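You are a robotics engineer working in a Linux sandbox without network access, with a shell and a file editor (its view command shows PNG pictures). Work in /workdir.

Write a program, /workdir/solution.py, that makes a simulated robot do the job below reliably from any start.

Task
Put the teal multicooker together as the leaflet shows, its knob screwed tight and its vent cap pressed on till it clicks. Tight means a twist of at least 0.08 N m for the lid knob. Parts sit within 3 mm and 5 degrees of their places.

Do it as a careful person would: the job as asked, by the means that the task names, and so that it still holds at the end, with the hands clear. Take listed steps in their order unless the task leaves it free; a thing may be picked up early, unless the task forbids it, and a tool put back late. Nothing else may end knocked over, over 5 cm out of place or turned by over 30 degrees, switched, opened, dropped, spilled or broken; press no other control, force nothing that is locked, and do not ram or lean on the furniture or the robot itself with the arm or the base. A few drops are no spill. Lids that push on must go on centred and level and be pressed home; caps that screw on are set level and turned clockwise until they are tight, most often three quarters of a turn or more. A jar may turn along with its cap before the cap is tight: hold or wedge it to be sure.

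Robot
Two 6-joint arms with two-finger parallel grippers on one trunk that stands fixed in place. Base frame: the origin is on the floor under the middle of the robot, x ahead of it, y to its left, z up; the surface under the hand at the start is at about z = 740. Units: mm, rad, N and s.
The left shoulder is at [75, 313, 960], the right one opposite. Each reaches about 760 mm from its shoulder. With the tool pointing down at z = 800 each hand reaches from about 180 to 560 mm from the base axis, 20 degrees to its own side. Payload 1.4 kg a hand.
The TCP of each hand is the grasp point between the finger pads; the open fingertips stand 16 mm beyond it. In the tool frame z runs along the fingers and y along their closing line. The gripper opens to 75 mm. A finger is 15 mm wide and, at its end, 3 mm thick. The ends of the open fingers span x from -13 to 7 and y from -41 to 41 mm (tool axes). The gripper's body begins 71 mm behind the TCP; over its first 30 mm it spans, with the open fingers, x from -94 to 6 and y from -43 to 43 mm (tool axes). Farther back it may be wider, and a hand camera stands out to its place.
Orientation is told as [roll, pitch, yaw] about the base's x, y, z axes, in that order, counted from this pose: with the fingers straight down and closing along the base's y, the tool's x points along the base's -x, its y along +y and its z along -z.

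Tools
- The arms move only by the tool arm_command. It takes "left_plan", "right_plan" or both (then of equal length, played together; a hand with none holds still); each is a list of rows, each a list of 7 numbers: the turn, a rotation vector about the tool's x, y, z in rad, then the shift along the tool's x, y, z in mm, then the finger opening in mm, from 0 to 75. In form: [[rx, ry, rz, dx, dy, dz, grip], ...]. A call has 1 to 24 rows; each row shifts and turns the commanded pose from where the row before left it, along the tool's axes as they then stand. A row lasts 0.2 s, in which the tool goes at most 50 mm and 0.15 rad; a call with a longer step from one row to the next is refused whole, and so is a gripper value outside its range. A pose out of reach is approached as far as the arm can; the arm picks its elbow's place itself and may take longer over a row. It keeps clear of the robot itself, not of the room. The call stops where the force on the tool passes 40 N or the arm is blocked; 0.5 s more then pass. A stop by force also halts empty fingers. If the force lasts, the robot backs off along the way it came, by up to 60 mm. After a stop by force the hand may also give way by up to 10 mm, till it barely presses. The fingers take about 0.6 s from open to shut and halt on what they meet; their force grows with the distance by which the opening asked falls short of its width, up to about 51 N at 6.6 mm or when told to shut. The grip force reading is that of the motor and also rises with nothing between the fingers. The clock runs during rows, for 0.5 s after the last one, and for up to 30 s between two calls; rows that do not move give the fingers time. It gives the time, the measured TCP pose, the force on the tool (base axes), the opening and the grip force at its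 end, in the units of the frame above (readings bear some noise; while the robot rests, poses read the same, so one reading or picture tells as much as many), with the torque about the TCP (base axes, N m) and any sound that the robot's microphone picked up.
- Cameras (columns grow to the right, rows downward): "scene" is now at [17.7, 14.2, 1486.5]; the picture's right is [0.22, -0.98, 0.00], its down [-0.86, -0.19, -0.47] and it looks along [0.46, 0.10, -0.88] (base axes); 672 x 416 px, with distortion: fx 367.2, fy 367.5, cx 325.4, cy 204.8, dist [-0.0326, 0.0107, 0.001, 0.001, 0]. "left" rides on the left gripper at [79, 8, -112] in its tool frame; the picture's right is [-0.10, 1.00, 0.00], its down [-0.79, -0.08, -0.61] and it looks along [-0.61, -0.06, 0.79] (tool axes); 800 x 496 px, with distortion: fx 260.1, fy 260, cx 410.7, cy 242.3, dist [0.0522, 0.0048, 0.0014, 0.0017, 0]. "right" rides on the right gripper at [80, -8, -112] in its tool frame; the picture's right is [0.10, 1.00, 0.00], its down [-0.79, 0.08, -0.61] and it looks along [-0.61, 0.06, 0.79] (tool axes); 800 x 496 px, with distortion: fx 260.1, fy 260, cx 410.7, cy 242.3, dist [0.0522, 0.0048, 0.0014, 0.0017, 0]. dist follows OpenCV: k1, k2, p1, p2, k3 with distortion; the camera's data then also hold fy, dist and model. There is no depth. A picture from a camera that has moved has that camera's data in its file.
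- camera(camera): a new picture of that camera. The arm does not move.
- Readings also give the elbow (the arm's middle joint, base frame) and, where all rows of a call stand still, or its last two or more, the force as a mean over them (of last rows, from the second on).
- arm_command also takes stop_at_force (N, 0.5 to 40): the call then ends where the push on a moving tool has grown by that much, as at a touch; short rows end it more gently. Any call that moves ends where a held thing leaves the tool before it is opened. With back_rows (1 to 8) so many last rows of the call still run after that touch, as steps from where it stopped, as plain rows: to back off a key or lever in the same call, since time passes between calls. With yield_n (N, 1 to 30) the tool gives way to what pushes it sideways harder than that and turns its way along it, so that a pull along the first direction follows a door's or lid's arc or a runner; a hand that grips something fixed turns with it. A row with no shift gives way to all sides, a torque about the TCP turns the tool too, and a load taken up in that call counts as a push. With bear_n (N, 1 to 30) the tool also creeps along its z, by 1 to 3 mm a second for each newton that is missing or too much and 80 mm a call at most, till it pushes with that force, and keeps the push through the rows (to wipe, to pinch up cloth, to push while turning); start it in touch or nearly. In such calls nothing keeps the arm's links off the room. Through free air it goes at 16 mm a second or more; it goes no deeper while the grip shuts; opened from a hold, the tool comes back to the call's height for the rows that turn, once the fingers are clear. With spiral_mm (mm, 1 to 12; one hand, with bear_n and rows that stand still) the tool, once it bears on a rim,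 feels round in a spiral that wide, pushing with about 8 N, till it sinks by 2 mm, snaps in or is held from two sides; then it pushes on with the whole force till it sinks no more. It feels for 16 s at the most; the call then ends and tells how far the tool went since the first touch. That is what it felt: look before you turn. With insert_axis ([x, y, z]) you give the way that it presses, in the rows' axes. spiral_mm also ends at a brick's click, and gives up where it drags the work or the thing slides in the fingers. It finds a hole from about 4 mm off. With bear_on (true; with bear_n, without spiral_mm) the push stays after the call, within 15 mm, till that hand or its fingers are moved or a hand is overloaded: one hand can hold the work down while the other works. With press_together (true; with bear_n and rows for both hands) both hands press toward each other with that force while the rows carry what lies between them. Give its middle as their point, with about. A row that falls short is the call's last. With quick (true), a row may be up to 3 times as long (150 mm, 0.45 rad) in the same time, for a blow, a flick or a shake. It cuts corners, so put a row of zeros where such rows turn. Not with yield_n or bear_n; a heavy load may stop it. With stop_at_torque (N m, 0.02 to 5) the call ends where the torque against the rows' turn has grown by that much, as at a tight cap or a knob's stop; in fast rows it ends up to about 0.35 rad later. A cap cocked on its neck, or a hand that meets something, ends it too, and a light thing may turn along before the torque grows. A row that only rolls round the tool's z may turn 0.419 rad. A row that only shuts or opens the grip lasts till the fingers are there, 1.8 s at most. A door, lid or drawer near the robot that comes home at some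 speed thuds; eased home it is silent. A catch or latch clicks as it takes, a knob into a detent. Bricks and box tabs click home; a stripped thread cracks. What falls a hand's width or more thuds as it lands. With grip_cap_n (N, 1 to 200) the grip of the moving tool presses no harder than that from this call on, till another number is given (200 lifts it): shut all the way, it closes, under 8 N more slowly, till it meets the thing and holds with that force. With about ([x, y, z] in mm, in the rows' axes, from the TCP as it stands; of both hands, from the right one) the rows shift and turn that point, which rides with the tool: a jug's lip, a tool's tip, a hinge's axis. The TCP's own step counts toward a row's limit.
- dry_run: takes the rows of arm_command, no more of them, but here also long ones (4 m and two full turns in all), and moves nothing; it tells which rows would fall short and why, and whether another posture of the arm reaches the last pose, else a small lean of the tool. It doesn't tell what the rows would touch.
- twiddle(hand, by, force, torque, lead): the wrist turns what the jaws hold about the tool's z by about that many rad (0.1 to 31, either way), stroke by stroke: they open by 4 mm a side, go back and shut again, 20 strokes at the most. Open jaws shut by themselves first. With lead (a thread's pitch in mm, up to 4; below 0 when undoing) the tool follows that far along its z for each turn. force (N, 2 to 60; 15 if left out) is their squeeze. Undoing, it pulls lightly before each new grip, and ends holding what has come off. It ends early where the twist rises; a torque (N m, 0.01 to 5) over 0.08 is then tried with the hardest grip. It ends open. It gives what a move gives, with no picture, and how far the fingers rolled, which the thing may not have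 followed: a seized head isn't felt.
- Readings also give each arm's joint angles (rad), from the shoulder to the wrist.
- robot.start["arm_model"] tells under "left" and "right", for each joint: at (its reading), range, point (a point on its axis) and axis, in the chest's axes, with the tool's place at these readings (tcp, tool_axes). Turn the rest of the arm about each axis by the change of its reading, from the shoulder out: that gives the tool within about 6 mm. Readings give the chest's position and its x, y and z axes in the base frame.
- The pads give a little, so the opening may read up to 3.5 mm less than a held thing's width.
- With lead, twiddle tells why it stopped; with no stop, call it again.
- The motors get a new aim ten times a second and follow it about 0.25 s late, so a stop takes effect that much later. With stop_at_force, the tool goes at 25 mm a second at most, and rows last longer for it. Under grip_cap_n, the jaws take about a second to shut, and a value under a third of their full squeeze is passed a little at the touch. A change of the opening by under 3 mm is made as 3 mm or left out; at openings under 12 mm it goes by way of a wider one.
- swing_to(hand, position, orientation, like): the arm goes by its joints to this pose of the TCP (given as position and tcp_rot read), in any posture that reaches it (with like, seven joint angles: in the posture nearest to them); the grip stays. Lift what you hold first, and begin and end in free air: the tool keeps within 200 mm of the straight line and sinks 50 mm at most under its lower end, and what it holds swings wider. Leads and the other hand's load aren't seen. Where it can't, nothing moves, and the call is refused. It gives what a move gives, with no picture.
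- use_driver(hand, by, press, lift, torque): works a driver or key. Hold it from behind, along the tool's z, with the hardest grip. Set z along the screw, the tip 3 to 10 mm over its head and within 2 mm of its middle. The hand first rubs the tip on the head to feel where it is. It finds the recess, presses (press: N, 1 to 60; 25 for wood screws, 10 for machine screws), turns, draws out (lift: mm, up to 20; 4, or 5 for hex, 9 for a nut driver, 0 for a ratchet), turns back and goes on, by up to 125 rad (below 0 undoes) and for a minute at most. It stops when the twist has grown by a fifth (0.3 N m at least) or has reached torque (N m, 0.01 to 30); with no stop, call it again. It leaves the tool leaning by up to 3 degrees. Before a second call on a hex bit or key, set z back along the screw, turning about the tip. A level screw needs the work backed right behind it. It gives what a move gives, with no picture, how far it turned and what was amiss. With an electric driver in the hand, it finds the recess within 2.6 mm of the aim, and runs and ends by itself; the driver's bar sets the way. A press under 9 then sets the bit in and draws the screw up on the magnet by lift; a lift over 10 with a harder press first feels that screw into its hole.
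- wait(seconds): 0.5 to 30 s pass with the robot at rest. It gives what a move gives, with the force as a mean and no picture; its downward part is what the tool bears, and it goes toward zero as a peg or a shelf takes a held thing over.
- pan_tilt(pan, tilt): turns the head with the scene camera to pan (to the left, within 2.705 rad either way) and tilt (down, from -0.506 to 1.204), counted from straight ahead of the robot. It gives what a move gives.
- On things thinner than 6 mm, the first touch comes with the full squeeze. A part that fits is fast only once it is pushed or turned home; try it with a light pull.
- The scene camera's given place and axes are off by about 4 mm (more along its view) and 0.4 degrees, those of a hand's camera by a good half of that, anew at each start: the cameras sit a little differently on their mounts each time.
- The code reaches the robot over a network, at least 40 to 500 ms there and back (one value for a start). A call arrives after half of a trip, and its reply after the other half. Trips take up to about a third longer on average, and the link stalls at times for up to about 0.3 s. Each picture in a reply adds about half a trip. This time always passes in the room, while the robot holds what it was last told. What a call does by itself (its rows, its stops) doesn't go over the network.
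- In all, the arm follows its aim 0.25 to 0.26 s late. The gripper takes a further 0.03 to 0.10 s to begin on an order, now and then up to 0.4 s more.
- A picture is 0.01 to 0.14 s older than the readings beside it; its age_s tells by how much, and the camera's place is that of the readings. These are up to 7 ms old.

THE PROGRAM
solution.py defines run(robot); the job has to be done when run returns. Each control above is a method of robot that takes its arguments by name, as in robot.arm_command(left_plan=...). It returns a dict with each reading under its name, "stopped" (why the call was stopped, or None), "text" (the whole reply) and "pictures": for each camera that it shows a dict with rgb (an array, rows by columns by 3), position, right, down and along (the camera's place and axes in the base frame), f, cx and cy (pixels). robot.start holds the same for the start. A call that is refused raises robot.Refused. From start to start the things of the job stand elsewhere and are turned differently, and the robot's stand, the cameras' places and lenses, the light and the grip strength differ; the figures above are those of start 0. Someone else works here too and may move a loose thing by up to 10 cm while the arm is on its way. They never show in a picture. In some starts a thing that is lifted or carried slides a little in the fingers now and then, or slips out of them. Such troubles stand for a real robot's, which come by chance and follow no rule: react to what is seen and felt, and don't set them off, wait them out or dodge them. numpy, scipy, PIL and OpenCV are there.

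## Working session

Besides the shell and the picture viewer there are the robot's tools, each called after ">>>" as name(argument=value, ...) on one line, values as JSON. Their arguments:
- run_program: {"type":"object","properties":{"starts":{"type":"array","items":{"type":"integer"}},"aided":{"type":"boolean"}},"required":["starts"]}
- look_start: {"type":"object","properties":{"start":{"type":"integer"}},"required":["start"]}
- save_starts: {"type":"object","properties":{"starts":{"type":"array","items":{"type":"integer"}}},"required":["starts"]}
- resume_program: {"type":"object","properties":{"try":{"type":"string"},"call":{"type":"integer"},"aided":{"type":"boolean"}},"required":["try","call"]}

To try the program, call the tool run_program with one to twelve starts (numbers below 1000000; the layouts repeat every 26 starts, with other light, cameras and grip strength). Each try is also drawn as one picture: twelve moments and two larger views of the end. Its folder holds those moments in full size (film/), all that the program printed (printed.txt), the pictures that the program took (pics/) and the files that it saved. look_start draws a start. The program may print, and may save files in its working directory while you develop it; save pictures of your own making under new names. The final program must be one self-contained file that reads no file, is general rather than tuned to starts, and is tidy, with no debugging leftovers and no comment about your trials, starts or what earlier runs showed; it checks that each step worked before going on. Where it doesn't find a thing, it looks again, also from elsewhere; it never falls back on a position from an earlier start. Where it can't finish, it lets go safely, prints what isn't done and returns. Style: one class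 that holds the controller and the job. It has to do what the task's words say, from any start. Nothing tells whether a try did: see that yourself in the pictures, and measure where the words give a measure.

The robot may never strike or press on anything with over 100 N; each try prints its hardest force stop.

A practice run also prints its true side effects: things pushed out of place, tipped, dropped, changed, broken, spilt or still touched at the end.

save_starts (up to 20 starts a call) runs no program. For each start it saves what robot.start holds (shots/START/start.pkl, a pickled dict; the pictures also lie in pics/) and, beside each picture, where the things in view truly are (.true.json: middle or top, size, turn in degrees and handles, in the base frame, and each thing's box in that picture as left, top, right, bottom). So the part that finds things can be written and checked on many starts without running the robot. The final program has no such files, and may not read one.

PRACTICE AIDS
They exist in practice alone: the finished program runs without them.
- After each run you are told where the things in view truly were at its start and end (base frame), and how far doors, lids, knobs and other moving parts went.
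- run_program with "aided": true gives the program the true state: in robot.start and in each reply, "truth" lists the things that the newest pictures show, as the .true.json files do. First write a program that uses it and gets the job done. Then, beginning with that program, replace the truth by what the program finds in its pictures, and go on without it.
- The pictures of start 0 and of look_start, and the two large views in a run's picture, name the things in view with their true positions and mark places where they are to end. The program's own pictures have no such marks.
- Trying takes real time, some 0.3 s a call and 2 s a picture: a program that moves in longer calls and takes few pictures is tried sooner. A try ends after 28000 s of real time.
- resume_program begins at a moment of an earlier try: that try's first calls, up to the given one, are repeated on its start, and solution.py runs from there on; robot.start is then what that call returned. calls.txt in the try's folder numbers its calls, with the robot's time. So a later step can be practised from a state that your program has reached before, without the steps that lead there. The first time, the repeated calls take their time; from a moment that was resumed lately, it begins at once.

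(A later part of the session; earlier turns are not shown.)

```bash
cd /workdir; cat src/f_job.py
```

```text
    # -------------------------------------------------- taking and setting

    LOOKOUTS = [(heading, reach, roll) for reach, roll in ((250, 0), (300, 80), (300, -80)) for heading in (0, 45)]

    def missing(self):
        return [part for part in self.parts.values() if part.pose is None and not part.seated]

    def forget(self, part):
        """Drops the part's estimate. What is seated on it comes back with it."""
        load = self.load_of(part)
        part.riders = [(rider, invert(part.pose) @ rider.pose) for rider in load[1:]]
        part.last, part.seated, self.searched = part.pose, False, False
        for lost in load:
            lost.pose = None

    def survey(self, *needed):
        """Looks over the table from the head and, for parts that it misses, from the hands."""
        for arm in self.arms.values():
            self.park(arm)
        view = self.look("scene")
        for name, share in view.shares.items():
            if share is not None and share < 0.5 and not self.parts[name].seated:
                self.forget(self.parts[name])
        self.find_parts(view)
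        for (heading, reach, roll), (arm, inward) in itertools.product(self.LOOKOUTS, zip(self.arms.values(), (-1, 1))):
            if not self.missing() or self.searched and all(part.pose is not None for part in needed):
                break
            lookout = upright(arm.base * [1, 1, 0], inward * heading * DEG) @ upright((reach, 0, TABLE_Z + 250), inward * roll * DEG)
            joints = self.joints_to_reach(arm, lookout @ frame(axes=FINGERS_DOWN))
            if not arm.held and self.strain(arm, joints) < 4 and self.gaps_to_room(*self.balls_of(arm, joints, arm.gap)) > 15:
                self.travel(arm, joints)
                self.find_parts(self.look(arm.hand))
        self.searched = True
        for part in needed:
            if part.pose is None:
                part.enough, part.refuted = max(part.enough - 0.04, 0.35), []
                raise Setback(f"the {part.name} can't be found")

    def grasp(self, move, hover=None):
        """Closes the fingers on the part. False if it turns out to stand otherwise than was planned for."""
        if not np.isfinite(move.cost):
            raise Setback(f"no hand reaches the {move.part.name}")
        part, arm, grasps = move.part, move.arm, self.grasps_of(move.part)
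        grip, grasp, planned = grasps.grips[move.grasp[1]], grasps.tools[move.grasp], part.pose
        rises = [hover, 0.0] if hover else [self.hover_of(part), self.hover_of(part) - 24, 0.0]
        arm.opening = grip.opening
        self.travel(arm, self.joints_to_reach(arm, shifted(planned @ grasp, rises[0] * UP)))
        for rise in rises:
            if rise < rises[0]:
                self.settle(arm, shifted(part.pose @ grasp, rise * UP), 1.5)
            view = self.look(arm.hand, part, *[self.parts["lid"]] * (part.seated and part.name in LID_WITH))
            if view.shares[part.name] is not None and view.shares[part.name] < part.enough:
                self.doubt(move)
            if abs(wrap(yaw_of(part.pose) - yaw_of(planned))) > 12 * DEG:
                self.back_off(arm, rises[0] - rise)
                return False
        self.settle(arm, part.pose @ grasp, 1.0)
        self.grip(arm, part, grip)
        return True

    def doubt(self, move):
        """The part didn't show where it was expected: it was moved, it is badly lit, or the arm is misjudged."""
        part = move.part
        part.enough = max(part.enough - 0.07, 0.35)
        self.blame(move, False, 2.0)
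        self.doubt_arm(move.arm, 0.7)
        if not part.seated:
            part.refuted.append(part.pose[:2, 3])
            self.forget(part)
        raise Setback(f"the {part.name} isn't where it was")

    def blame(self, move, setting, surcharge):
        """Makes the move's arm and tilt dearer for taking its part, or for seating it."""
        alike = np.abs(self.TILTS - self.TILTS[move.grasp[1] % len(self.TILTS)]) < 12 * DEG
        move.part.failures[move.arm.hand, setting] += surcharge * alike

    def take(self, move):
        """Grasps the part and lifts it. False if that has to be planned anew, as when it has slid in the fingers."""
        part, arm = move.part, move.arm
        if part.holder:
            return True
        if not self.grasp(move):
            return False
        arm.push, part.seated, place, held = WEIGHTS.get(part.name, 0.0), False, self.place_of(part), part.pose
        lifted = shifted(self.tool(arm), self.lift_of(part) * UP)
        for _ in range(3):
            if not self.slide(arm, lifted) or abs(self.miss(arm, lifted)[2]) < 4:
                break
        self.watch(arm)
        slid = norm(carry(part.pose @ invert(held), [PAD]) - PAD) > 6 or abs(arm.gap - arm.width) > 3
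        if slid and place[2, 3] < TABLE_Z + 10:
            self.set_down(arm, upright((*place[:2, 3], TABLE_Z), yaw_of(place)))
        return bool(part.holder)

    def back_off(self, arm, height):
        """Lifts the hand straight up, as far as the arm reaches."""
        path = self.joints_to_reach(arm, frame(np.outer(np.linspace(0, height, 5), UP)) @ self.tool(arm))
        self.drive(arm, path[np.isfinite(path).all(1)], 12.0)

    def grip(self, arm, part, grip):
        self.set_fingers(arm, 0)
        if not grip.width - 4 < arm.gap < grip.width + 4.5 or arm.gap < 1:
            self.set_fingers(arm, grip.opening)
            self.loosen(part, 4.0)
            raise Setback(f"the grasp on the {part.name} missed")
        self.hand_over(part, arm)
        arm.width = arm.gap
        across = np.r_[part.pose[1, :3], 0, 0, 0]
        self.cover[np.ix_(part.rows, part.rows)] += np.outer(across, across)
        self.loosen(part, 0.3, tilt=0.5 * DEG, yaw=3 * DEG, rise=0.3)
        if part.name in ("cup", "paddle"):
            self.square_in_hand(part)
        self.watch(arm)

    def square_in_hand(self, part):
        """Takes it as given that the pads have turned the part till its flat sides lie on them."""
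        self.reframe(part, upright((0, 0, 0), wrap(np.arctan2(part.pose[1, 1], part.pose[1, 0]), part.period)))
        closing = part.pose[1, :3]
        face, information = closing.round(), np.zeros((6, 6))
        information[3:, 3:] = np.diag(face == 0) / (0.15 * DEG) ** 2
        self.update(np.eye(len(self.cover))[part.rows], information,
                    information @ np.r_[0, 0, 0, np.cross(face, closing)], np.zeros((6, 6)))

    def watch(self, arm, *others):
        """Measures anew how the part sits in the hand."""
        return self.look(arm.hand, arm.held, *others)

    def tool_for(self, arm, pose):
        """The TCP's pose that has the held part at this pose; a round part keeps its turn."""
        part = arm.held
        yaw = wrap(yaw_of(self.place_of(part)) - yaw_of(pose))
        yaw = round(yaw / part.period) * part.period if part.period else yaw
        return pose @ upright((0, 0, 0), yaw) @ invert(part.pose)

    def height_over(self, part, place):
        """How far the highest side of the part's foot stands over a place."""
        foot = part.shape.corners[part.shape.corners[:, 2] < part.shape.corners[:, 2].min() + 1] * [1, 1, 0]
        return carry(self.place_of(part), foot)[:, 2].max() - place[2, 3]

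    def lower(self, arm, place, height, step, learn=False):
        """Lowers the held part in steps, on the line over its place, to this height or till it is held up."""
        wanted = self.place_of(arm.held)[2, 3] - place[2, 3]
        while height < wanted > self.height_over(arm.held, place) - 8:
            wanted = max(wanted - step, height)
            self.slide(arm, self.tool_for(arm, shifted(place, wanted * UP)), 6.0, learn)

    def carry_to(self, move, place):
        """Carries the held part to a place, turned as the move has it."""
        self.travel(move.arm, self.joints_to_reach(move.arm, place @ upright((0, 0, 0), move.yaw) @ invert(move.part.pose)))
        self.allow(move.part, 4 * self.slack_of(move.part))

    def stand_down(self, move):
        """Carries the held part to its spot on the table and stands it there."""
        self.carry_to(move, shifted(move.spot, 20 * UP))
        self.watch(move.arm)
        self.set_down(move.arm, move.spot @ upright((0, 0, 0), move.yaw))

    def set_down(self, arm, spot):
        part = arm.held
        self.settle(arm, self.tool_for(arm, shifted(spot, 8 * UP)), 3.0)
        self.lower(arm, spot, -6.0, 4.0)
        self.release(arm)
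        self.put(part, upright((*part.pose[:2, 3], TABLE_Z), yaw_of(part.pose)), 4.0, yaw=3 * DEG)
        self.back_off(arm, self.hover_of(part) - 10)
        self.look(arm.hand, part)

    def insert(self, move):
        """Brings the held part into the rim or onto the pin that takes it; where it is held up, tries beside."""
        part, arm, seat, cooker = move.part, move.arm, SEATS[move.part.name], self.parts["cooker"]
        around = (cooker, self.parts[seat.under])
        self.blame(move, True, 7.0)
        outward = 0.12 * (self.seat_of(part) - cooker.pose)[:3, 3] * [1, 1, 0]
        self.carry_to(move, shifted(self.seat_of(part), outward + (seat.entry + 20) * UP))
        shares = self.watch(arm, *around).shares
        if max(shares[other.name] or 0 for other in around) < 0.45:
            raise Setback(f"the {seat.under} isn't where it was")
        for attempt in range(8):
            aside = 0.9 * np.sqrt(max(attempt - 1, 0)) * np.array([np.cos(2.4 * attempt), np.sin(2.4 * attempt), 0])
            arm.push = WEIGHTS.get(part.name, 0.0)
            self.settle(arm, self.tool_for(arm, shifted(self.seat_of(part), aside + (seat.entry + 8) * UP)), 2.0)
            self.watch(arm, *around)
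            if self.enter(arm, shifted(self.seat_of(part), aside)):
                part.proud = seat.proud
                self.leave_seated(arm)
                return
        arm.push = WEIGHTS.get(part.name, 0.0)
        self.back_off(arm, self.lift_of(part))
        self.stand_down(self.plan(part, direct=False))
        raise Setback(f"the {part.name} didn't go in")

    def enter(self, arm, place):
        """Lowers the held part from over its seat. False where it is held up on the way."""
        part, seat = arm.held, SEATS[arm.held.name]
        self.lower(arm, place, seat.entry + 3, 3.0, learn=True)
        self.settle(arm, self.tool_for(arm, shifted(place, (seat.entry + 2.5) * UP)), 0.6, 9)
        inside = max(seat.entry - 7, 2.5)
        self.lower(arm, place, inside, 10.0)
        if self.height_over(part, place) > seat.entry - 3.5:
            self.bear_down(arm, self.tool_for(arm, shifted(place, inside * UP)), 2.0)
        if self.height_over(part, place) > seat.entry - 2.5:
            return False
        arm.push = 0.0
        if part.name in ("rack", "basket"):
            self.lower(arm, place, 5.0, 20.0, learn=True)
            self.watch(arm, self.parts["cooker"], self.parts[seat.under])
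            self.settle(arm, self.tool_for(arm, shifted(self.seat_of(part), 1.8 * UP)), 0.6, 8)
            return self.height_over(part, self.seat_of(part)) < 5
        self.lower(arm, place, seat.proud - 5, 15.0)
        if self.height_over(part, place) > seat.proud + 1.5:
            self.bear_down(arm, self.tool_for(arm, shifted(place, (seat.proud - 5) * UP)), 2.5)
        self.bear_down(arm, self.tool(arm), 0.0)
        self.watch(arm, self.parts["cooker"])
        return self.height_over(part, self.seat_of(part)) < seat.proud + 3

    def release(self, arm):
        """Eases the arm's push and opens the fingers."""
        self.bear_down(arm, self.tool(arm), 0.0)
        self.set_fingers(arm, max(arm.width + 13, 18))
        self.hand_over(arm.held, None)

    def leave_seated(self, arm, rise=None):
        """Lets go of the part on its seat, and checks from above that it stays there."""
        part, seat = arm.held, SEATS[arm.held.name]
        self.release(arm)
        self.loosen(self.parts[seat.under], 0.5 * (seat.under != "cooker"))
        self.loosen(part, 2.0 if part.name == "rack" else 1.0, tilt=3 * DEG, yaw=1.5 * DEG, rise=3.0)
        self.rest(part)
        part.seated = True
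        self.back_off(arm, rise or self.hover_of(part) - 10)
        view = self.look(arm.hand, self.parts["cooker"], self.parts[seat.under], part)
        self.check_seat(view, part)

    def check_seat(self, view, part):
        """Makes sure that no pose off its seat fits the part's picture clearly better."""
        if view.shares[part.name] is not None and view.shares[part.name] < 0.7:
            spread = np.diag([4, 4, 6, 7 * DEG, 7 * DEG, 3 * DEG * bool(part.period)]) ** 2
            fit = self.best_fit(view, part, self.cover_in_view(view, part)[1] + spread, 4)
            if fit and fit.share > max(0.6, view.shares[part.name] + 0.15):
                self.put(part, fit.pose, 2.0, tilt=2 * DEG, yaw=2 * DEG, rise=2.0)
                if tilt_of(fit.pose) > 3 * DEG or fit.pose[2, 3] - self.seat_of(part)[2, 3] > SEATS[part.name].proud + 2.5:
                    part.seated = False
                    raise Setback(f"the {part.name} isn't down in its place")
            elif view.shares[part.name] < 0.3:
                self.forget(part)
                raise Setback(f"the {part.name} didn't stay in its place")

    def bear_down(self, arm, tool, force):
        """Pushes the held part down with this force, the TCP being at about this pose."""
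        arm.push = -force
        return self.slide(arm, tool, 8.0, learn=False)

    # ------------------------------------------------------------- the job
    # Each step is repeated till it returns True.

    def stand_cooker(self):
        """Stands the cooker where the arms reach all its seats."""
        cooker = self.parts["cooker"]
        self.survey(cooker)
        move = self.plan_stand()
        if move.spot is not None and self.take(move):
            self.stand_down(move)
        return move.spot is None

    def install(self, part):
        """Makes the next move that brings the part to its seat."""
        self.survey(self.parts["cooker"], part)
        if part.seated and (part.name != "rack" or self.centred(part)):
            return True
        move = self.plan(part)
        if self.take(move):
            self.heard = ""
            move = self.plan(move.part, direct=move.part is part)
            if move.spot is not None:
                self.stand_down(move)
            else:
                self.insert(move)
        return False

    def centred(self, part, turned=0.0):
        """Whether the part is near enough to the cooker's axis. The demand is eased each time that it fails."""
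        near = norm((part.pose - self.parts["cooker"].pose)[:2, 3]) + turned < part.play
        part.play = part.play if near else min(part.play + 0.25, 2.8)
        return near

    def press_cap(self):
        """Presses the cap down, harder and harder, till it clicks."""
        cap = self.parts["cap"]
        if not cap.seated:
            self.install(cap)
            return False
        move = self.plan_press(cap.pose, self.bodies_but(cap))
        if not self.clicked() and self.grasp(move, hover=25):
            arm, tool = move.arm, self.tool(move.arm)
            for force in np.arange(4, min(self.hardest_push(arm, arm.joints), self.CAP_PUSH) + 1, 2.5):
                if self.clicked() or not self.bear_down(arm, tool, force):
                    break
            self.bear_down(arm, tool, 0.0)
            self.leave_seated(arm)
        if self.clicked():
            self.merge(cap)
        return cap.merged

    def merge(self, part):
        part.pose, part.merged, self.parts["lid"].shape = None, True, LID_WITH[part.name]

    def clicked(self):
        return "snap" in self.heard or "click" in self.heard

    def screw_knob(self):
        """Gives the knob a stroke. It is tight once the lid goes along, though that is pressed hard on its seat."""
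        knob, lid = self.parts["knob"], self.parts["lid"]
        if not knob.seated:
            self.install(knob)
            return False
        longest = min(round(24 * knob.proud / KNOB_PITCH) + 3, 11)
        move = self.plan_stroke(knob, upright(knob.pose[:3, 3], yaw_of(knob.pose)), self.bodies_but(knob),
                                range(-longest, -2))
        if not self.grasp(move, hover=25):
            return False
        arm, before, was_seen = move.arm, yaw_of(lid.pose), lid.aimed
        place = upright(self.place_of(knob)[:3, 3], yaw_of(self.place_of(knob)))
        self.bear_down(arm, self.tool(arm), self.KNOB_PUSH)
        tools = place @ upright((0, 0, 0), np.linspace(0, move.yaw, 16)) @ invert(knob.pose)
        if not self.drive(arm, self.joints_to_reach(arm, tools), 22.0, learn=False):
            raise Setback("the stroke on the knob was stopped")
        lid.aimed, knob.proud = False, max(knob.proud + KNOB_PITCH * move.yaw / (2 * np.pi), 0)
        self.leave_seated(arm, 25)
        down = knob.pose[2, 3] - self.seat_of(knob)[2, 3] < 2
        if was_seen and lid.aimed and down and wrap(yaw_of(lid.pose) - before) < -12 * DEG:
            self.merge(knob)
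            lid.grips = LID_BY_KNOB
        return knob.merged

    def square_lid(self):
        """Eases the lid up by its knob and sets it centred, with its vent to the round holder."""
        lid, basket, cooker = (self.parts[name] for name in ("lid", "basket", "cooker"))
        angle, aside = wrap(yaw_of(cooker.pose) - yaw_of(lid.pose)), (basket.pose - cooker.pose)[:3, 3] * [1, 1, 0]
        if lid.aimed and self.centred(lid, VENT_X * abs(angle)) and norm(aside) < 2.6:
            return True
        steps = int(np.clip(round(angle / (15 * DEG)), -11, 11))
        move = self.plan_stroke(lid, lid.pose, self.bodies_but(lid), {steps, int(steps / 2) or steps})
        if not self.grasp(move, hover=25):
            return False
        arm, start = move.arm, self.place_of(lid)
        angle = wrap(yaw_of(cooker.pose) - yaw_of(start))
        angle = angle if abs(angle - move.yaw) < 12 * DEG else move.yaw
        middle = self.seat_of(lid)[:3, 3] * UP + cooker.pose[:3, 3] * [1, 1, 0] - 0.3 * aside
        arm.push = WEIGHTS["lid"]
        for share in np.linspace(0, 1, int(abs(angle) / (40 * DEG)) + 2):
            tool = upright(middle + 2 * UP, yaw_of(start) + share * angle) @ invert(lid.pose)
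            self.slide(arm, tool)
        self.settle(arm, tool, 0.5, 10)
        arm.push = 0.0
        self.leave_seated(arm)
        return False

    def steps(self):
        """The job's steps in the leaflet's order, each with the words for it."""
        yield "standing the cooker within reach", self.stand_cooker
        for name in SEATS:
            yield f"putting the {name} in its place", partial(self.install, self.parts[name])
            if name == "cap":
                yield "pressing the cap on", self.press_cap
            if name == "knob":
                yield "screwing the knob tight", self.screw_knob
                yield "setting the lid straight", self.square_lid
        yield "checking the whole", self.check_all

    def check_all(self):
        """Looks the whole over with the hands clear, and sets right what has shifted."""
        self.survey(self.parts["cooker"])
        self.parts["lid"].play = 3.2
        return all(self.install(self.parts[name]) for name in ("cup", "paddle")) and self.square_lid()

    def recover(self):
        """Lifts the hands out of whatever they are in, and doubts what was learnt about the arms."""
        for arm in self.arms.values():
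            if np.abs(arm.joints - self.PARKED).max() > 0.1:
                arm.bias = np.zeros(6)
                if arm.held and arm.held.seated:
                    self.release(arm)
                arm.push = WEIGHTS.get(arm.held.name, 0.0) if arm.held else 0.0
                self.back_off(arm, self.lift_of(arm.held) if arm.held else 30)
                self.doubt_arm(arm, 0.2)

    def complete(self, step):
        """Repeats a step till it is done. False if that takes too many rounds or setbacks."""
        setbacks, shaken = 0, False
        for _ in range(24):
            try:
                if shaken:
                    self.recover()
                shaken = False
                if step():
                    return True
            except Setback as setback:
                print(f"Setback: {setback}.")
                setbacks, shaken = setbacks + 1, True
                if setbacks > 6:
                    break
        return False

    def empty_hands(self):
        """Stands what a hand still holds on the table, and lifts both arms away."""
        for arm in self.arms.values():
            if arm.held:
                taking = self.taking_costs(arm.held)
                move = self.plan_relay(arm.held, taking, np.zeros_like(taking))
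                if not np.isfinite(move.cost):
                    raise Setback(f"there is no room for the {arm.held.name}")
                self.stand_down(move)
            self.park(arm)
        return True

    def run(self):
        for hand in HANDS:
            self.measure_fingers(self.make_view(hand, self.robot.start["pictures"][hand]))
        self.call("pan_tilt", pan=0.05, tilt=1.0)
        steps = list(self.steps())
        while steps and self.complete(steps[0][1]):
            steps.pop(0)
        self.complete(self.empty_hands)
        print("Not done: " + ", ".join(words for words, _ in steps) + "." if steps else "The multicooker is together.")
```

```bash
cd /workdir; sed -n 1,330p src/b_see.py
```

```text
Setback = RuntimeError


class Assembler:
    """The controller and the job."""

    def __init__(self, robot):
        self.robot = robot
        self.random = np.random.default_rng(0)
        self.bounds = None
        self.gains = {}
        self.heard = ""
        self.searched = False
        self.front_lead = 0.0
        self.arms = {hand: self.make_arm(hand, robot.start) for hand in HANDS}
        self.parts = {name: self.make_part(name, 54 + 6 * i + np.arange(6)) for i, name in enumerate(SHAPES)}
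        self.start_filter()

    def make_part(self, name, rows):
        """pose is None while the part is lost or merged into the lid, and last is where it was before. aimed tells
        whether its turn is sure, enough is the share of its edges that a close look has to show, and refuted lists
        the places where that failed."""
        return SimpleNamespace(
            name=name, rows=rows, shape=SHAPES[name], grips=GRIPS[name], period=PERIODS.get(name, 0.0), pose=None,
            last=None, refuted=[], riders=[], holder=None, aimed=False, seated=False, merged=False, proud=0.0,
            play=1.7, enough=0.5 if name == "pot" else 0.55,
            failures={key: np.zeros(len(self.TILTS)) for key in itertools.product(HANDS, (False, True))})

    # ------------------------------------------------------------ the arms

    def make_arm(self, hand, start):
        """The arm's dimensions from its model: a turning base, three joints in one plane and a wrist."""
        model, joints = start["arm_model"][hand], [0, 1, 3, 4, 5, 6]
        at, limits, points, axes = (np.array(model[key], float)[joints] for key in ("at", "range", "point", "axis"))
        points = points + start["chest position"]
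        tool = frame(np.add(model["tcp"], start["chest position"]),
                     Rotation.from_matrix(np.transpose(model["tool_axes"])).as_matrix())
        heading = np.arctan2(-axes[1, 0], axes[1, 1])
        plane = upright(points[0], heading)
        flat = carry(invert(plane), points)
        along = (points[5] - points[4]) @ axes[4]
        wrist = points[4] + along * axes[4]
        links = np.diff(np.vstack([flat[1:4], carry(invert(plane), [wrist])]), axis=0)
        arm = SimpleNamespace(
            hand=hand, rows=24 * HANDS.index(hand) + np.arange(24), base=points[0], shoulder=flat[1] * [1, 0, 1],
            lengths=norm(links), wrist=carry(invert(tool), [wrist])[0], signs=np.ones(6), zeros=np.zeros(6),
            limits=limits, held=None, opening=40.0, bias=np.zeros(6), push=0.0)
        arm.signs[[0, 4, 5]] = np.sign([axes[0, 2], axes[4] @ plane[:3, 0], axes[5] @ tool[:3, 2]])
        arm.zeros = at - self.joints_for(arm, tool)
        self.take_readings(arm, start)
        arm.aim = arm.joints
        arm.mount = invert(arm.read) @ self.given_pose(start["pictures"][hand])
        return arm

    @staticmethod
    def links_at(arm, joints):
        """The frames at base, shoulder, elbow, forearm's end, wrist and TCP."""
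        angles = (joints - arm.zeros) * arm.signs
        steps = [arm.base, arm.shoulder, *np.outer(arm.lengths, UP)]
        poses = [np.eye(4)]
        for k, axis in enumerate((2, 1, 1, 1, 0)):
            poses.append(poses[-1] @ frame(steps[k], turn(np.multiply.outer(angles[..., k], np.eye(3)[axis]))))
        poses.append(poses[-1] @ upright((0, 0, 0), angles[..., 5]) @ frame(-arm.wrist))
        return np.stack(poses[1:], axis=-3)

    @staticmethod
    def joints_for(arm, tool):
        """The joint angles that put the TCP at a pose; NaN where it is out of reach."""
        wrist = carry(tool, [arm.wrist])[..., 0, :] - arm.base
        heading = np.arctan2(wrist[..., 1], wrist[..., 0])
        axes = turn(np.multiply.outer(-heading, UP)) @ tool[..., :3, :3]
        pitch = np.arctan2(axes[..., 0, 2], axes[..., 2, 2]) % (2 * np.pi)
        lean = -np.arcsin(np.clip(axes[..., 1, 2], -1, 1))
        roll = np.arctan2(axes[..., 1, 0], axes[..., 1, 1])
        upper, fore, last = arm.lengths
        out = np.hypot(wrist[..., 0], wrist[..., 1]) - arm.shoulder[0] - last * np.sin(pitch)
        high = wrist[..., 2] - arm.shoulder[2] - last * np.cos(pitch)
        with np.errstate(invalid="ignore"):
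            elbow = np.arccos((out ** 2 + high ** 2 - upper ** 2 - fore ** 2) / (2 * upper * fore))
        shoulder = np.arctan2(out, high) - np.arctan2(fore * np.sin(elbow), upper + fore * np.cos(elbow))
        return np.stack([heading, shoulder, elbow, pitch - shoulder - elbow, lean, roll], -1) * arm.signs + arm.zeros

    def take_readings(self, arm, reply):
        axes = Rotation.from_euler("xyz", reply[arm.hand + "_tcp_rot"]).as_matrix() @ FINGERS_DOWN
        self.set_read_pose(arm, frame(reply[arm.hand + "_position"], axes))
        arm.gap = reply[arm.hand + "_finger_gap"]

    def set_read_pose(self, arm, pose):
        joints = self.joints_for(arm, pose)
        if np.isfinite(joints).all():
            arm.joints = joints
        arm.read = pose

    # ---------------------------------------------------------- the filter
    # Rows of an arm: joint offsets, base error, camera mount error, and a wobble of the hand that is
    # forgotten as the arm moves. Then the scene camera's error, and the error of each part's pose.

    WOBBLE = np.array([0.6, 0.6, 0.6, 0.003, 0.003, 0.003])
    ARM_ERRORS = np.r_[0.007, 0.008, 0.008, 0.05, 0.035, 0.05, 15, 15, 6, 0.005, 0.005, 0.005,
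                       2.5, 2.5, 3.0, 0.004, 0.004, 0.004, WOBBLE]

    def start_filter(self):
        self.errors = np.zeros(54)
        self.cover = np.diag(np.r_[self.ARM_ERRORS, self.ARM_ERRORS, 4, 4, 7, 0.007, 0.007, 0.007,
                                   np.zeros(6 * len(self.parts))] ** 2)
        for arm in self.arms.values():
            arm.seen_at = arm.joints
            slope = self.slope_of(lambda: self.tool(arm), arm.rows)
            self.update(slope, np.diag([1 / 6.0 ** 2] * 3 + [0] * 3), np.zeros(6), np.zeros((6, 6)))

    def doubt_arm(self, arm, share):
        """Takes back some of what was learnt about the arm: so much of its first uncertainty is added."""
        self.cover[arm.rows[:12], arm.rows[:12]] += (share * self.ARM_ERRORS[:12]) ** 2

    def true_links(self, arm, joints):
        error = self.errors[arm.rows]
        links = self.base_error(arm) @ self.links_at(arm, joints + error[:6])
        links[..., 5, :, :] = links[..., 5, :, :] @ twist(error[18:])
        return links

    def base_error(self, arm):
        return frame(arm.base) @ twist(self.errors[arm.rows[6:12]]) @ frame(-arm.base)

    def tool(self, arm):
        """Where the TCP truly is."""
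        return self.true_links(arm, arm.joints)[5]

    def joints_to_reach(self, arm, tool):
        """The joint readings at which the TCP truly is at this pose."""
        error = self.errors[arm.rows]
        return self.joints_for(arm, invert(self.base_error(arm)) @ tool @ invert(twist(error[18:]))) - error[:6]

    def place_of(self, part):
        return self.tool(part.holder) @ part.pose if part.holder else part.pose

    def eye_of(self, view):
        if view.arm is None:
            return view.given @ twist(self.errors[48:54])
        return self.tool(view.arm) @ view.arm.mount @ twist(self.errors[view.arm.rows[12:18]])

    def slope_of(self, pose_now, rows):
        """How a pose changes, in its own axes, with these rows of the errors."""
        slope, back = np.zeros((6, len(self.cover))), invert(pose_now())
        for row in rows:
            self.errors[row] += 1e-4
            slope[:, row] = twist_of(back @ pose_now()) / 1e-4
            self.errors[row] -= 1e-4
        return slope

    def update(self, slope, information, pull, noise):
        shared = self.cover @ slope.T
        gain = shared @ np.linalg.inv(np.eye(6) + information @ (slope @ shared + noise))
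        change = gain @ pull
        self.cover -= gain @ information @ shared.T
        self.cover = (self.cover + self.cover.T) / 2
        self.errors += change[:54]
        for part in self.known_parts():
            part.pose = part.pose @ twist(change[part.rows])

    def known_parts(self):
        return [part for part in self.parts.values() if part.pose is not None]

    def load_of(self, part):
        """The part and all that is seated on it."""
        load = {part.name: part}
        for other in self.known_parts():
            if other.seated and not other.holder and SEATS[other.name].under in load:
                load[other.name] = other
        return list(load.values())

    def allow(self, part, spread):
        """Allows that the part, with all that is on it, has made a move of this covariance."""
        moves = np.zeros((len(self.cover), 6))
        for other in self.load_of(part):
            moves[other.rows] = adjoint(invert(other.pose) @ part.pose)
            moves[other.rows[5]] *= bool(other.period)
        self.cover += moves @ spread @ moves.T

    def loosen(self, part, shift, tilt=0.0, yaw=0.0, rise=0.0):
        self.allow(part, np.diag([shift, shift, rise, tilt, tilt, yaw * bool(part.period)]) ** 2)

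    def rest(self, part):
        """Takes it as given that the part lies level on its seat."""
        seat = SEATS[part.name]
        under = self.parts[seat.under]
        relative = invert(under.pose) @ part.pose
        wanted = upright(seat.place + part.proud * UP, yaw_of(relative))
        slope = np.zeros((6, len(self.cover)))
        slope[:, part.rows], slope[:, under.rows] = np.eye(6), -adjoint(invert(relative))
        information = np.diag([1 / 3, 1 / 3, 1 / (0.25 + seat.proud / 4), 1 / 0.003, 1 / 0.003, 0]) ** 2
        self.update(slope, information, information @ twist_of(invert(relative) @ wanted), np.zeros((6, 6)))

    def put(self, part, pose, shift, holder=None, **doubt):
        """Starts the part's estimate anew; a held part's pose is told in the tool's frame."""
        part.pose, part.holder = pose, holder
        self.cover[part.rows, :] = self.cover[:, part.rows] = 0
        self.loosen(part, shift, **doubt)

    def hand_over(self, part, holder):
        """Tells the part's pose from now on in this arm's tool frame, or with None in the base frame."""
        arm, old = holder or part.holder, part.pose

        def pose_now():
            return (invert(self.tool(arm)) if holder else self.tool(arm)) @ old

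        change = np.eye(len(self.cover))
        change[part.rows] += self.slope_of(pose_now, arm.rows)
        self.cover = change @ self.cover @ change.T
        part.pose, part.holder, arm.held = pose_now(), holder, holder and part

    # -------------------------------------------------------- the pictures

    @staticmethod
    def given_pose(picture):
        axes = np.array([picture[key] for key in ("right", "down", "along")], float).T
        return frame(picture["position"], Rotation.from_matrix(axes).as_matrix())

    @staticmethod
    def pixels(view, points):
        """Pixels of points in the camera's frame; far off the picture for those that it cannot see."""
        depth = np.maximum(points[..., 2], 1e-3)
        x, y = points[..., 0] / depth, points[..., 1] / depth
        k1, k2, p1, p2 = view.dist[:4]
        square = np.minimum(x * x + y * y, 4.0)
        scale = 1 + k1 * square + k2 * square ** 2
        bent = np.stack([x * scale + 2 * p1 * x * y + p2 * (square + 2 * x * x),
                         y * scale + 2 * p2 * x * y + p1 * (square + 2 * y * y)], -1)
        return np.where(square[..., None] < 4, bent * view.focal + view.centre, -1000.0)

    @staticmethod
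    def sample(image, pixels):
        flat = pixels.reshape(len(pixels), -1, 2).astype(np.float32)
        return cv2.remap(image, flat, None, cv2.INTER_LINEAR).reshape(pixels.shape[:-1] + image.shape[2:])

    def make_view(self, camera, picture):
        view = SimpleNamespace(
            camera=camera, arm=self.arms.get(camera), given=self.given_pose(picture), dist=picture["dist"],
            focal=np.array([picture["f"], picture["fy"]]), centre=np.array([picture["cx"], picture["cy"]]))
        if view.arm:
            self.set_read_pose(view.arm, view.given @ invert(view.arm.mount))
            self.forget_wobble(view.arm)
        rgb = picture["rgb"].astype(np.float32)
        view.open = self.open_pixels(view, rgb.shape[:2])
        view.rgb = rgb * self.white_balance(view, rgb)
        view.slopes = []
        for blur in (0.7, 2.0):
            smooth = cv2.GaussianBlur(self.opponents(view.rgb), (0, 0), blur)
            view.slopes.append([cv2.Sobel(smooth, -1, *way, scale=(0.5 + 0.7 * blur) / 8) for way in ((1, 0), (0, 1))])
        return view

    @staticmethod
    def opponents(rgb):
        """Brightness, yellow against blue, and green against red."""
        mix = np.array([[1 / 3, 0.75, -1.1], [1 / 3, 0.75, 1.1], [1 / 3, -1.5, 0]], np.float32)
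        return rgb.astype(np.float32) @ mix

    @staticmethod
    def warmth(rgb):
        return (rgb[..., 0] - rgb[..., 2]) / (rgb[..., 0] + rgb[..., 2] + 30)

    def forget_wobble(self, arm):
        kept = 0.97 * np.exp(-np.abs(arm.joints - arm.seen_at).sum() / 0.5)
        rows, arm.seen_at = arm.rows[18:], arm.joints
        self.errors[rows] *= kept
        self.cover[rows, :] *= kept
        self.cover[:, rows] *= kept
        self.cover[rows, rows] += (1 - kept ** 2) * self.WOBBLE ** 2

    def open_pixels(self, view, size):
        """1 where the picture isn't covered by an arm; the camera's own fingers are left to the ray casts."""
        grid = np.stack(np.meshgrid(np.arange(1.5, size[1], 4), np.arange(1.5, size[0], 4)), -1)
        flat = cv2.undistortPoints(((grid - view.centre) / view.focal).reshape(-1, 1, 2), np.eye(3), np.array(view.dist))
        rays = np.c_[flat[:, 0], np.ones(len(flat))]
        rays = rays @ self.eye_of(view)[:3, :3].T / norm(rays)[:, None]
        eye, hidden = self.eye_of(view)[:3, 3], np.zeros(len(rays), bool)
        for arm in self.arms.values():
            if arm is view.arm:
                tool = self.tool(arm)
                hidden |= np.isfinite(first_hit(RAIL, carry(invert(tool), [eye])[0], rays @ tool[:3, :3])[0])
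            else:
                balls, radii = self.balls_of(arm, arm.joints, arm.gap)
                hidden |= (rays @ (balls - eye).T > np.sqrt(np.abs(norm(balls - eye) ** 2 - (radii + 10) ** 2))).any(1)
        mask = 1 - hidden.reshape(grid.shape[:2]).astype(np.float32)
        mask[[0, -1]] = mask[:, [0, -1]] = 0
        return cv2.resize(mask, size[::-1])

    def white_balance(self, view, rgb):
        """Gains that give the bare table its usual colour."""
        x0, y0, y1 = (self.bounds.front, self.bounds.right, self.bounds.left) if self.bounds else (320, -400, 450)
        spots = np.array(list(itertools.product(np.arange(x0 + 15, x0 + 380, 15), np.arange(y0 + 15, y1, 15), [TABLE_Z])))
        eye = self.eye_of(view)
        pixels = self.pixels(view, carry(invert(eye), spots))
        bare = (self.sample(view.open, pixels) > 0.9) & (self.cast(view, spots - eye[:3, 3])[1] == WOOD)
        colours = self.sample(rgb, pixels)[bare]
        gains = self.gains.get(view.camera, np.ones(3))
        warmth = self.warmth(colours * gains)
        if len(colours) > 40 and (np.percentile(warmth, 80) > 0.15 or view.camera not in self.gains):
            wood = colours[np.abs(warmth - np.percentile(warmth, 80)) < 0.035]
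            gains = self.gains[view.camera] = COLOURS[WOOD] / np.maximum(np.median(wood, 0), 20)
        return gains.astype(np.float32)

    def cast(self, view, rays, bodies=None):
        """Depth and colour of what the camera should see along rays given in the base frame."""
        eye, rays = self.eye_of(view)[:3, 3], rays / norm(rays)[:, None]
        if bodies is None:
            bodies = [(part.shape, self.place_of(part)) for part in self.known_parts()]
        if view.arm:
            bodies = bodies + [(FINGER, self.finger_pose(view.arm, side)) for side in (-1, 1)]
        depth, colour = np.full(len(rays), np.inf), np.full(len(rays), WOOD)
        for shape, pose in bodies:
            back = invert(pose)
            reach, paint = first_hit(shape, carry(back, [eye])[0], rays @ back[:3, :3].T)
            depth, colour = np.minimum(depth, reach), np.where(reach < depth, paint, colour)
        return depth, colour

    def finger_pose(self, arm, side):
        return self.tool(arm) @ frame((0, side * arm.gap / 2, 0), np.diag([1, side, 1]))

    # ------------------------------------------------ fitting parts to edges

    def edges_of(self, view, part, pose):
        """The part's edges that the camera sees at this pose, with the change of colour to expect at each."""
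        eye = self.eye_of(view)
        relative = invert(eye) @ pose
        scale = norm(carry(relative, [part.shape.middle])[0]) / view.focal[0]
        points, directions = outline_points(part.shape, invert(relative)[:3, 3], max(3.5 * scale, 1.5))
        inside = self.sample(view.open, self.pixels(view, carry(relative, points))) > 0.9
        points, directions = points[inside], directions[inside]
```

```bash
cd /workdir; cat dev/p14.py; cat dev/resume.py; cat dev/load.py; cat dev/rec.py; cat dev/p10.py; cat dev/ed.py; cat src/z_run.py
```

```text
def wiggle(A, arm, place, radius, force=3.0):
    part = arm.held
    height = A.place_of(part)[2, 3] - place[2, 3] - 1.5
    angles = np.linspace(0, 3 * np.pi, 13)
    loop = np.c_[np.cos(angles), np.sin(angles), 0 * angles] * radius * np.sin(angles / 3)[:, None]
    arm.push = -force
    A.drive(arm, A.joints_to_reach(arm, frame(loop + height * UP) @ A.tool_for(arm, place)), 4.0)
    A.log("  wiggle", radius, A.rel(part))


def run(robot):
    A, rec = restore(robot, "035_start160", 503)
    try:
        cup, cooker = A.parts["cup"], A.parts["cooker"]; arm = cup.holder; seat = SEATS["cup"]
        A.loosen(cup, 0.3, tilt=0.5 * DEG, yaw=3 * DEG); A.square_in_hand(cup); arm.width = arm.gap
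        trials = [(m, o) for o in [(0, 0), (0, 0), (0, 0), (1.5, 0), (-1.5, 0), (0, 1.5), (0, -1.5), (2.5, 0), (-2.5, 0), (0, 2.5), (0, -2.5)] for m in "w"] + [("s", o) for o in [(2.5, 0), (-2.5, 0), (0, 2.5), (0, -2.5)]]
        for mode, off in trials:
            arm.push = 0.0
            A.settle(arm, A.tool_for(arm, shifted(A.seat_of(cup), (seat.entry + 12) * UP)), 4.0)
            A.settle(arm, A.tool_for(arm, shifted(A.seat_of(cup), (*off, seat.entry + 8))), 2.0)
            A.watch(arm, cooker)
            place = shifted(A.seat_of(cup), (*off, 0))
            A.lower(arm, place, seat.entry + 3, 3.0, learn=True)
            A.settle(arm, A.tool_for(arm, shifted(place, (seat.entry + 2.5) * UP)), 0.6, 9)
            A.lower(arm, place, seat.entry - 7, 10.0)
            n = 0; c0 = cooker.pose.copy()
            if mode == "w":
                for radius in (3, 5, 7, 9, 11):
                    if A.height_over(cup, place) < seat.entry - 3.5: break
                    wiggle(A, arm, place, radius); n += 1
            elif A.height_over(cup, place) > seat.entry - 3.5:
                A.bear_down(arm, A.tool(arm), 0.0)
                down = (-A.tool(arm)[2, :3]).tolist()
                r = A.call("arm_command", **{arm.hand + "_plan": [[0, 0, 0, 0, 0, 0, 0]] * 3}, bear_n=5, spiral_mm=6, insert_axis=down)
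                arm.aim, arm.bias = arm.joints, np.zeros(6); n = 9
            h = A.height_over(cup, place)
            arm.push = 0.0
            if h < seat.entry - 3.5: A.lower(arm, place, -5, 15.0)
            A.log("RESULT", mode, off, "wiggles", n, "h %.1f end %.1f" % (h, A.height_over(cup, place)))
            A.bear_down(arm, A.tool(arm), 0.0)
            A.back_off(arm, A.lift_of(cup) - 6)
    finally:
        rec.save()


def restore(robot, folder, i):
    """The Assembler as it was just before look i of an earlier try (resume at call i - 1)."""
    rec = Recorder(robot)
    log = pickle.load(open("/workdir/runs/%s/log.pkl" % folder, "rb"))
    A = Assembler(SimpleNamespace(start=log[0][2])); A.robot = rec
    vars(A).update(pickle.load(open("/workdir/runs/%s/s%03d.pkl" % (folder, i), "rb")))
    for q in A.parts.values():
        q.grips = LID_BY_KNOB if q.name == "lid" and A.parts["knob"].merged else GRIPS[q.name]
        q.shape = SHAPES[q.name] if q.name != "lid" or not A.parts["cap"].merged else LID_WITH["knob" if A.parts["knob"].merged else "cap"]
    for q in A.parts.values(): vars(q).update({k:v for k,v in vars(A.make_part(q.name,q.rows)).items() if k not in vars(q)}); q.failures=A.make_part(q.name,q.rows).failures
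    rec.log = [("start", {}, log[0][2])] + [("x", {}, {"pictures": {}})] * (i - 1)
    instrument(A, rec); A.h0 = np.eye(3); A.searched = True
    return A, rec
import sys,glob,json,pickle,os,time
os.environ['OMP_NUM_THREADS']='1';os.environ['OPENBLAS_NUM_THREADS']='1'
exec(''.join(open(f).read() for f in sorted(glob.glob('/workdir/src/[a-y]_*.py'))))
np.set_printoptions(precision=1,suppress=True,linewidth=200)
NAMES={'mini multicooker':'cooker','inner pot':'pot','steam rack':'rack','steamer basket':'basket','steel lid':'lid','drip cup':'cup','rice paddle':'paddle','vent cap':'cap','lid knob':'knob'}
def truth(s):
    W={}
    for c in ['scene','left','right']:
        for t in json.load(open(f'/workdir/shots/{s%26}/pics/000_{c}.true.json'))['things']:
            if t['name'] in NAMES:
                n=NAMES[t['name']]; W[n]=upright((*t['centre'][:2],740),t['yaw']*DEG)@frame((0,2.5*(n=='cooker'),0))
    return W
def start(s): return pickle.load(open(f'/workdir/shots/{s}/start.pkl','rb'))
def loadpic(path):
    c=json.load(open(path+'.json')); c['rgb']=cv2.imread(path+'.png')[:,:,::-1].copy(); return c
def overlay(A,view,s=2,raw=None):
    im=cv2.resize(np.clip(view.rgb[:,:,::-1],0,255).astype(np.uint8),None,fx=s,fy=s,interpolation=cv2.INTER_CUBIC)
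    for p in A.known_parts():
        e=A.edges_of(view,p,A.place_of(p))
        if len(e.points):
            for u,t in zip(A.pixels(view,carry(invert(A.eye_of(view))@A.place_of(p),e.points)),e.trust):
                cv2.circle(im,tuple(((u+.5)*s-.5).round().astype(int)),1,(255,0,255) if t>.9 else (0,255,0),-1)
    return im
def loadlog(folder):
    log=pickle.load(open(folder+'/log.pkl','rb'))
    files={c:iter(sorted(glob.glob(f'{folder}/pics/*_{c}.png'),key=lambda f:int(os.path.basename(f).split('_')[0]))) for c in ('scene','left','right')}
    for i,(name,kw,r) in enumerate(log):
        for c,p in r['pictures'].items():
            f=next(files[c],None)
            if f: p['rgb']=cv2.imread(f)[:,:,::-1].copy(); p['file']=f
    return log
def sheet(ims,cols,path='/workdir/v.png'):
    ims=list(ims)
    while len(ims)%cols: ims.append(np.zeros_like(ims[0]))
    cv2.imwrite(path,np.vstack([np.hstack(ims[i:i+cols]) for i in range(0,len(ims),cols)]))
def at(folder,i,log=None):
    """The Assembler just before look number i, and that picture."""
    log=log or loadlog(folder)
    A=Assembler(SimpleNamespace(start=log[0][2])); vars(A).update(pickle.load(open('%s/s%03d.pkl'%(folder,i),'rb')))
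    for q in A.parts.values(): q.grips=LID_BY_KNOB if q.name=='lid' and A.parts['knob'].merged else GRIPS[q.name]
    for q in A.parts.values(): q.shape=SHAPES[q.name] if q.name!='lid' or not A.parts['cap'].merged else LID_WITH['knob' if A.parts['knob'].merged else 'cap']
    for q in A.parts.values(): vars(q).update({k:v for k,v in vars(A.make_part(q.name,q.rows)).items() if k not in vars(q)}); q.failures=A.make_part(q.name,q.rows).failures
    cam=log[i][1]['camera']; v=A.make_view(cam,log[i][2]['pictures'][cam]); v.shares={}; return A,v
def scatter(x,y,xl,yl,title,size=(300,220),col=None):
    W,H=size; im=np.full((H,W,3),255,np.uint8)
    P=lambda a,b:(int((a-xl[0])/(xl[1]-xl[0])*W),int(H-(b-yl[0])/(yl[1]-yl[0])*H))
    for g in range(int(yl[0])//5*5,int(yl[1])+1,5): cv2.line(im,P(xl[0],g),P(xl[1],g),(220,220,220) if g else (120,120,120))
    cv2.line(im,P(0,yl[0]),P(0,yl[1]),(120,120,120))
    for k,(a,b) in enumerate(zip(x,y)): cv2.circle(im,P(a,b),2,(200,60,0) if col is None else col[k],-1)
    cv2.putText(im,title,(3,14),0,0.45,(0,0,0)); cv2.rectangle(im,(0,0),(W-1,H-1),(0,0,0)); return im
def status(A,v,p,pose=None,s=2,crop=True):
    """Overlay: green found, red missed, yellow weak; a tick shows the offset x4."""
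    pose=A.place_of(p) if pose is None else pose
    e=A.edges_of(v,p,pose); px,n,_=A.projected(v,e,invert(A.eye_of(v))@pose); off,sure=A.nearest_edges(v,e,px,n,3.5)
    im=cv2.resize(np.clip(v.rgb[:,:,::-1]*0.85,0,255).astype(np.uint8),None,fx=s,fy=s,interpolation=cv2.INTER_CUBIC)
    U=lambda u:tuple(((u+.5)*s-.5).round().astype(int))
    for u,m,o,su in zip(px,n,off,sure):
        c=(0,255,255) if su<0.5 else (0,255,0) if abs(o)<1.1 else (0,0,255)
        cv2.circle(im,U(u),2,c,-1)
        if su>=0.5: cv2.line(im,U(u),U(u+3*o*m),c,1)
    if crop:
        c=((px.min(0)+px.max(0))/2*s).astype(int); W,H=800,620; x=int(np.clip(c[0]-W/2,0,im.shape[1]-W)); y=int(np.clip(c[1]-H/2,0,im.shape[0]-H)); im=im[y:y+H,x:x+W]
    return im


# ---- development hooks
import pickle, sys, traceback
np.set_printoptions(precision=1, suppress=True, linewidth=220)


class Recorder:
    def __init__(self, robot):
        self.robot, self.Refused = robot, robot.Refused
        self.start = robot.start
        self.log = [("start", {}, self.slim(robot.start))]

    def slim(self, reply):
        r = dict(reply)
        r["pictures"] = {k: {a: b for a, b in v.items() if a != "rgb"} for k, v in r.get("pictures", {}).items()}
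        return r

    def __getattr__(self, name):
        def call(**kw):
            reply = getattr(self.robot, name)(**kw)
            self.log.append((name, kw, self.slim(reply)))
            return reply
        return call

    def save(self):
        pickle.dump(self.log, open("log.pkl", "wb"))


def endcheck(A, rec):
    T = {NAMES[t["name"]]: t for t in rec.camera(camera="scene").get("truth", []) if t["name"] in NAMES}
    if "cooker" not in T: return
    T = {**A.T, **T}
    c = T["cooker"]; C = upright(c["centre"], c["yaw"] * DEG) @ frame((0, 2.5, 0))
    want = dict(pot=(0, 822), rack=(0, 808), basket=(0, 870), lid=(0, 909), cap=(VENT_X, 913), knob=(0, 935), cup=(-HOLDER_X, 801), paddle=(HOLDER_X, 842))
    o = "END"
    for n, (x, z) in want.items():
        if n in T:
            t = T[n]; d = carry(invert(C), [t["centre"]])[0]
            o += " %s[%.1f %+d%s%s]" % (n[:3], np.hypot(d[0] - x, d[1]), t["centre"][2] - z, " y%+d" % (wrap((t["yaw"] - c["yaw"]) * DEG, PERIODS[n]) / DEG) if n in PERIODS else "", " t%s" % t["tilt"] if t.get("tilt") else "")
    A.log(o)


def run(robot):
    rec = Recorder(robot)
    A = Assembler(rec); instrument(A, rec)
    try:
        A.run()
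        endcheck(A, rec)
    finally:
        rec.save()
def sub(path, old, new, count=1):
    path='/workdir/src/'+path if '/' not in path else path
    s=open(path).read()
    assert old in s, (path, old[:70])
    open(path,'w').write(s.replace(old,new,count))
def cut(path, first, last, new):
    """Replaces from the text `first` up to (not including) the text `last` (None: the end)."""
    path='/workdir/src/'+path if '/' not in path else path
    s=open(path).read(); a=s.index(first); b=len(s) if last is None else s.index(last,a+1)
    open(path,'w').write(s[:a]+new+s[b:])


def run(robot):
    Assembler(robot).run()
```

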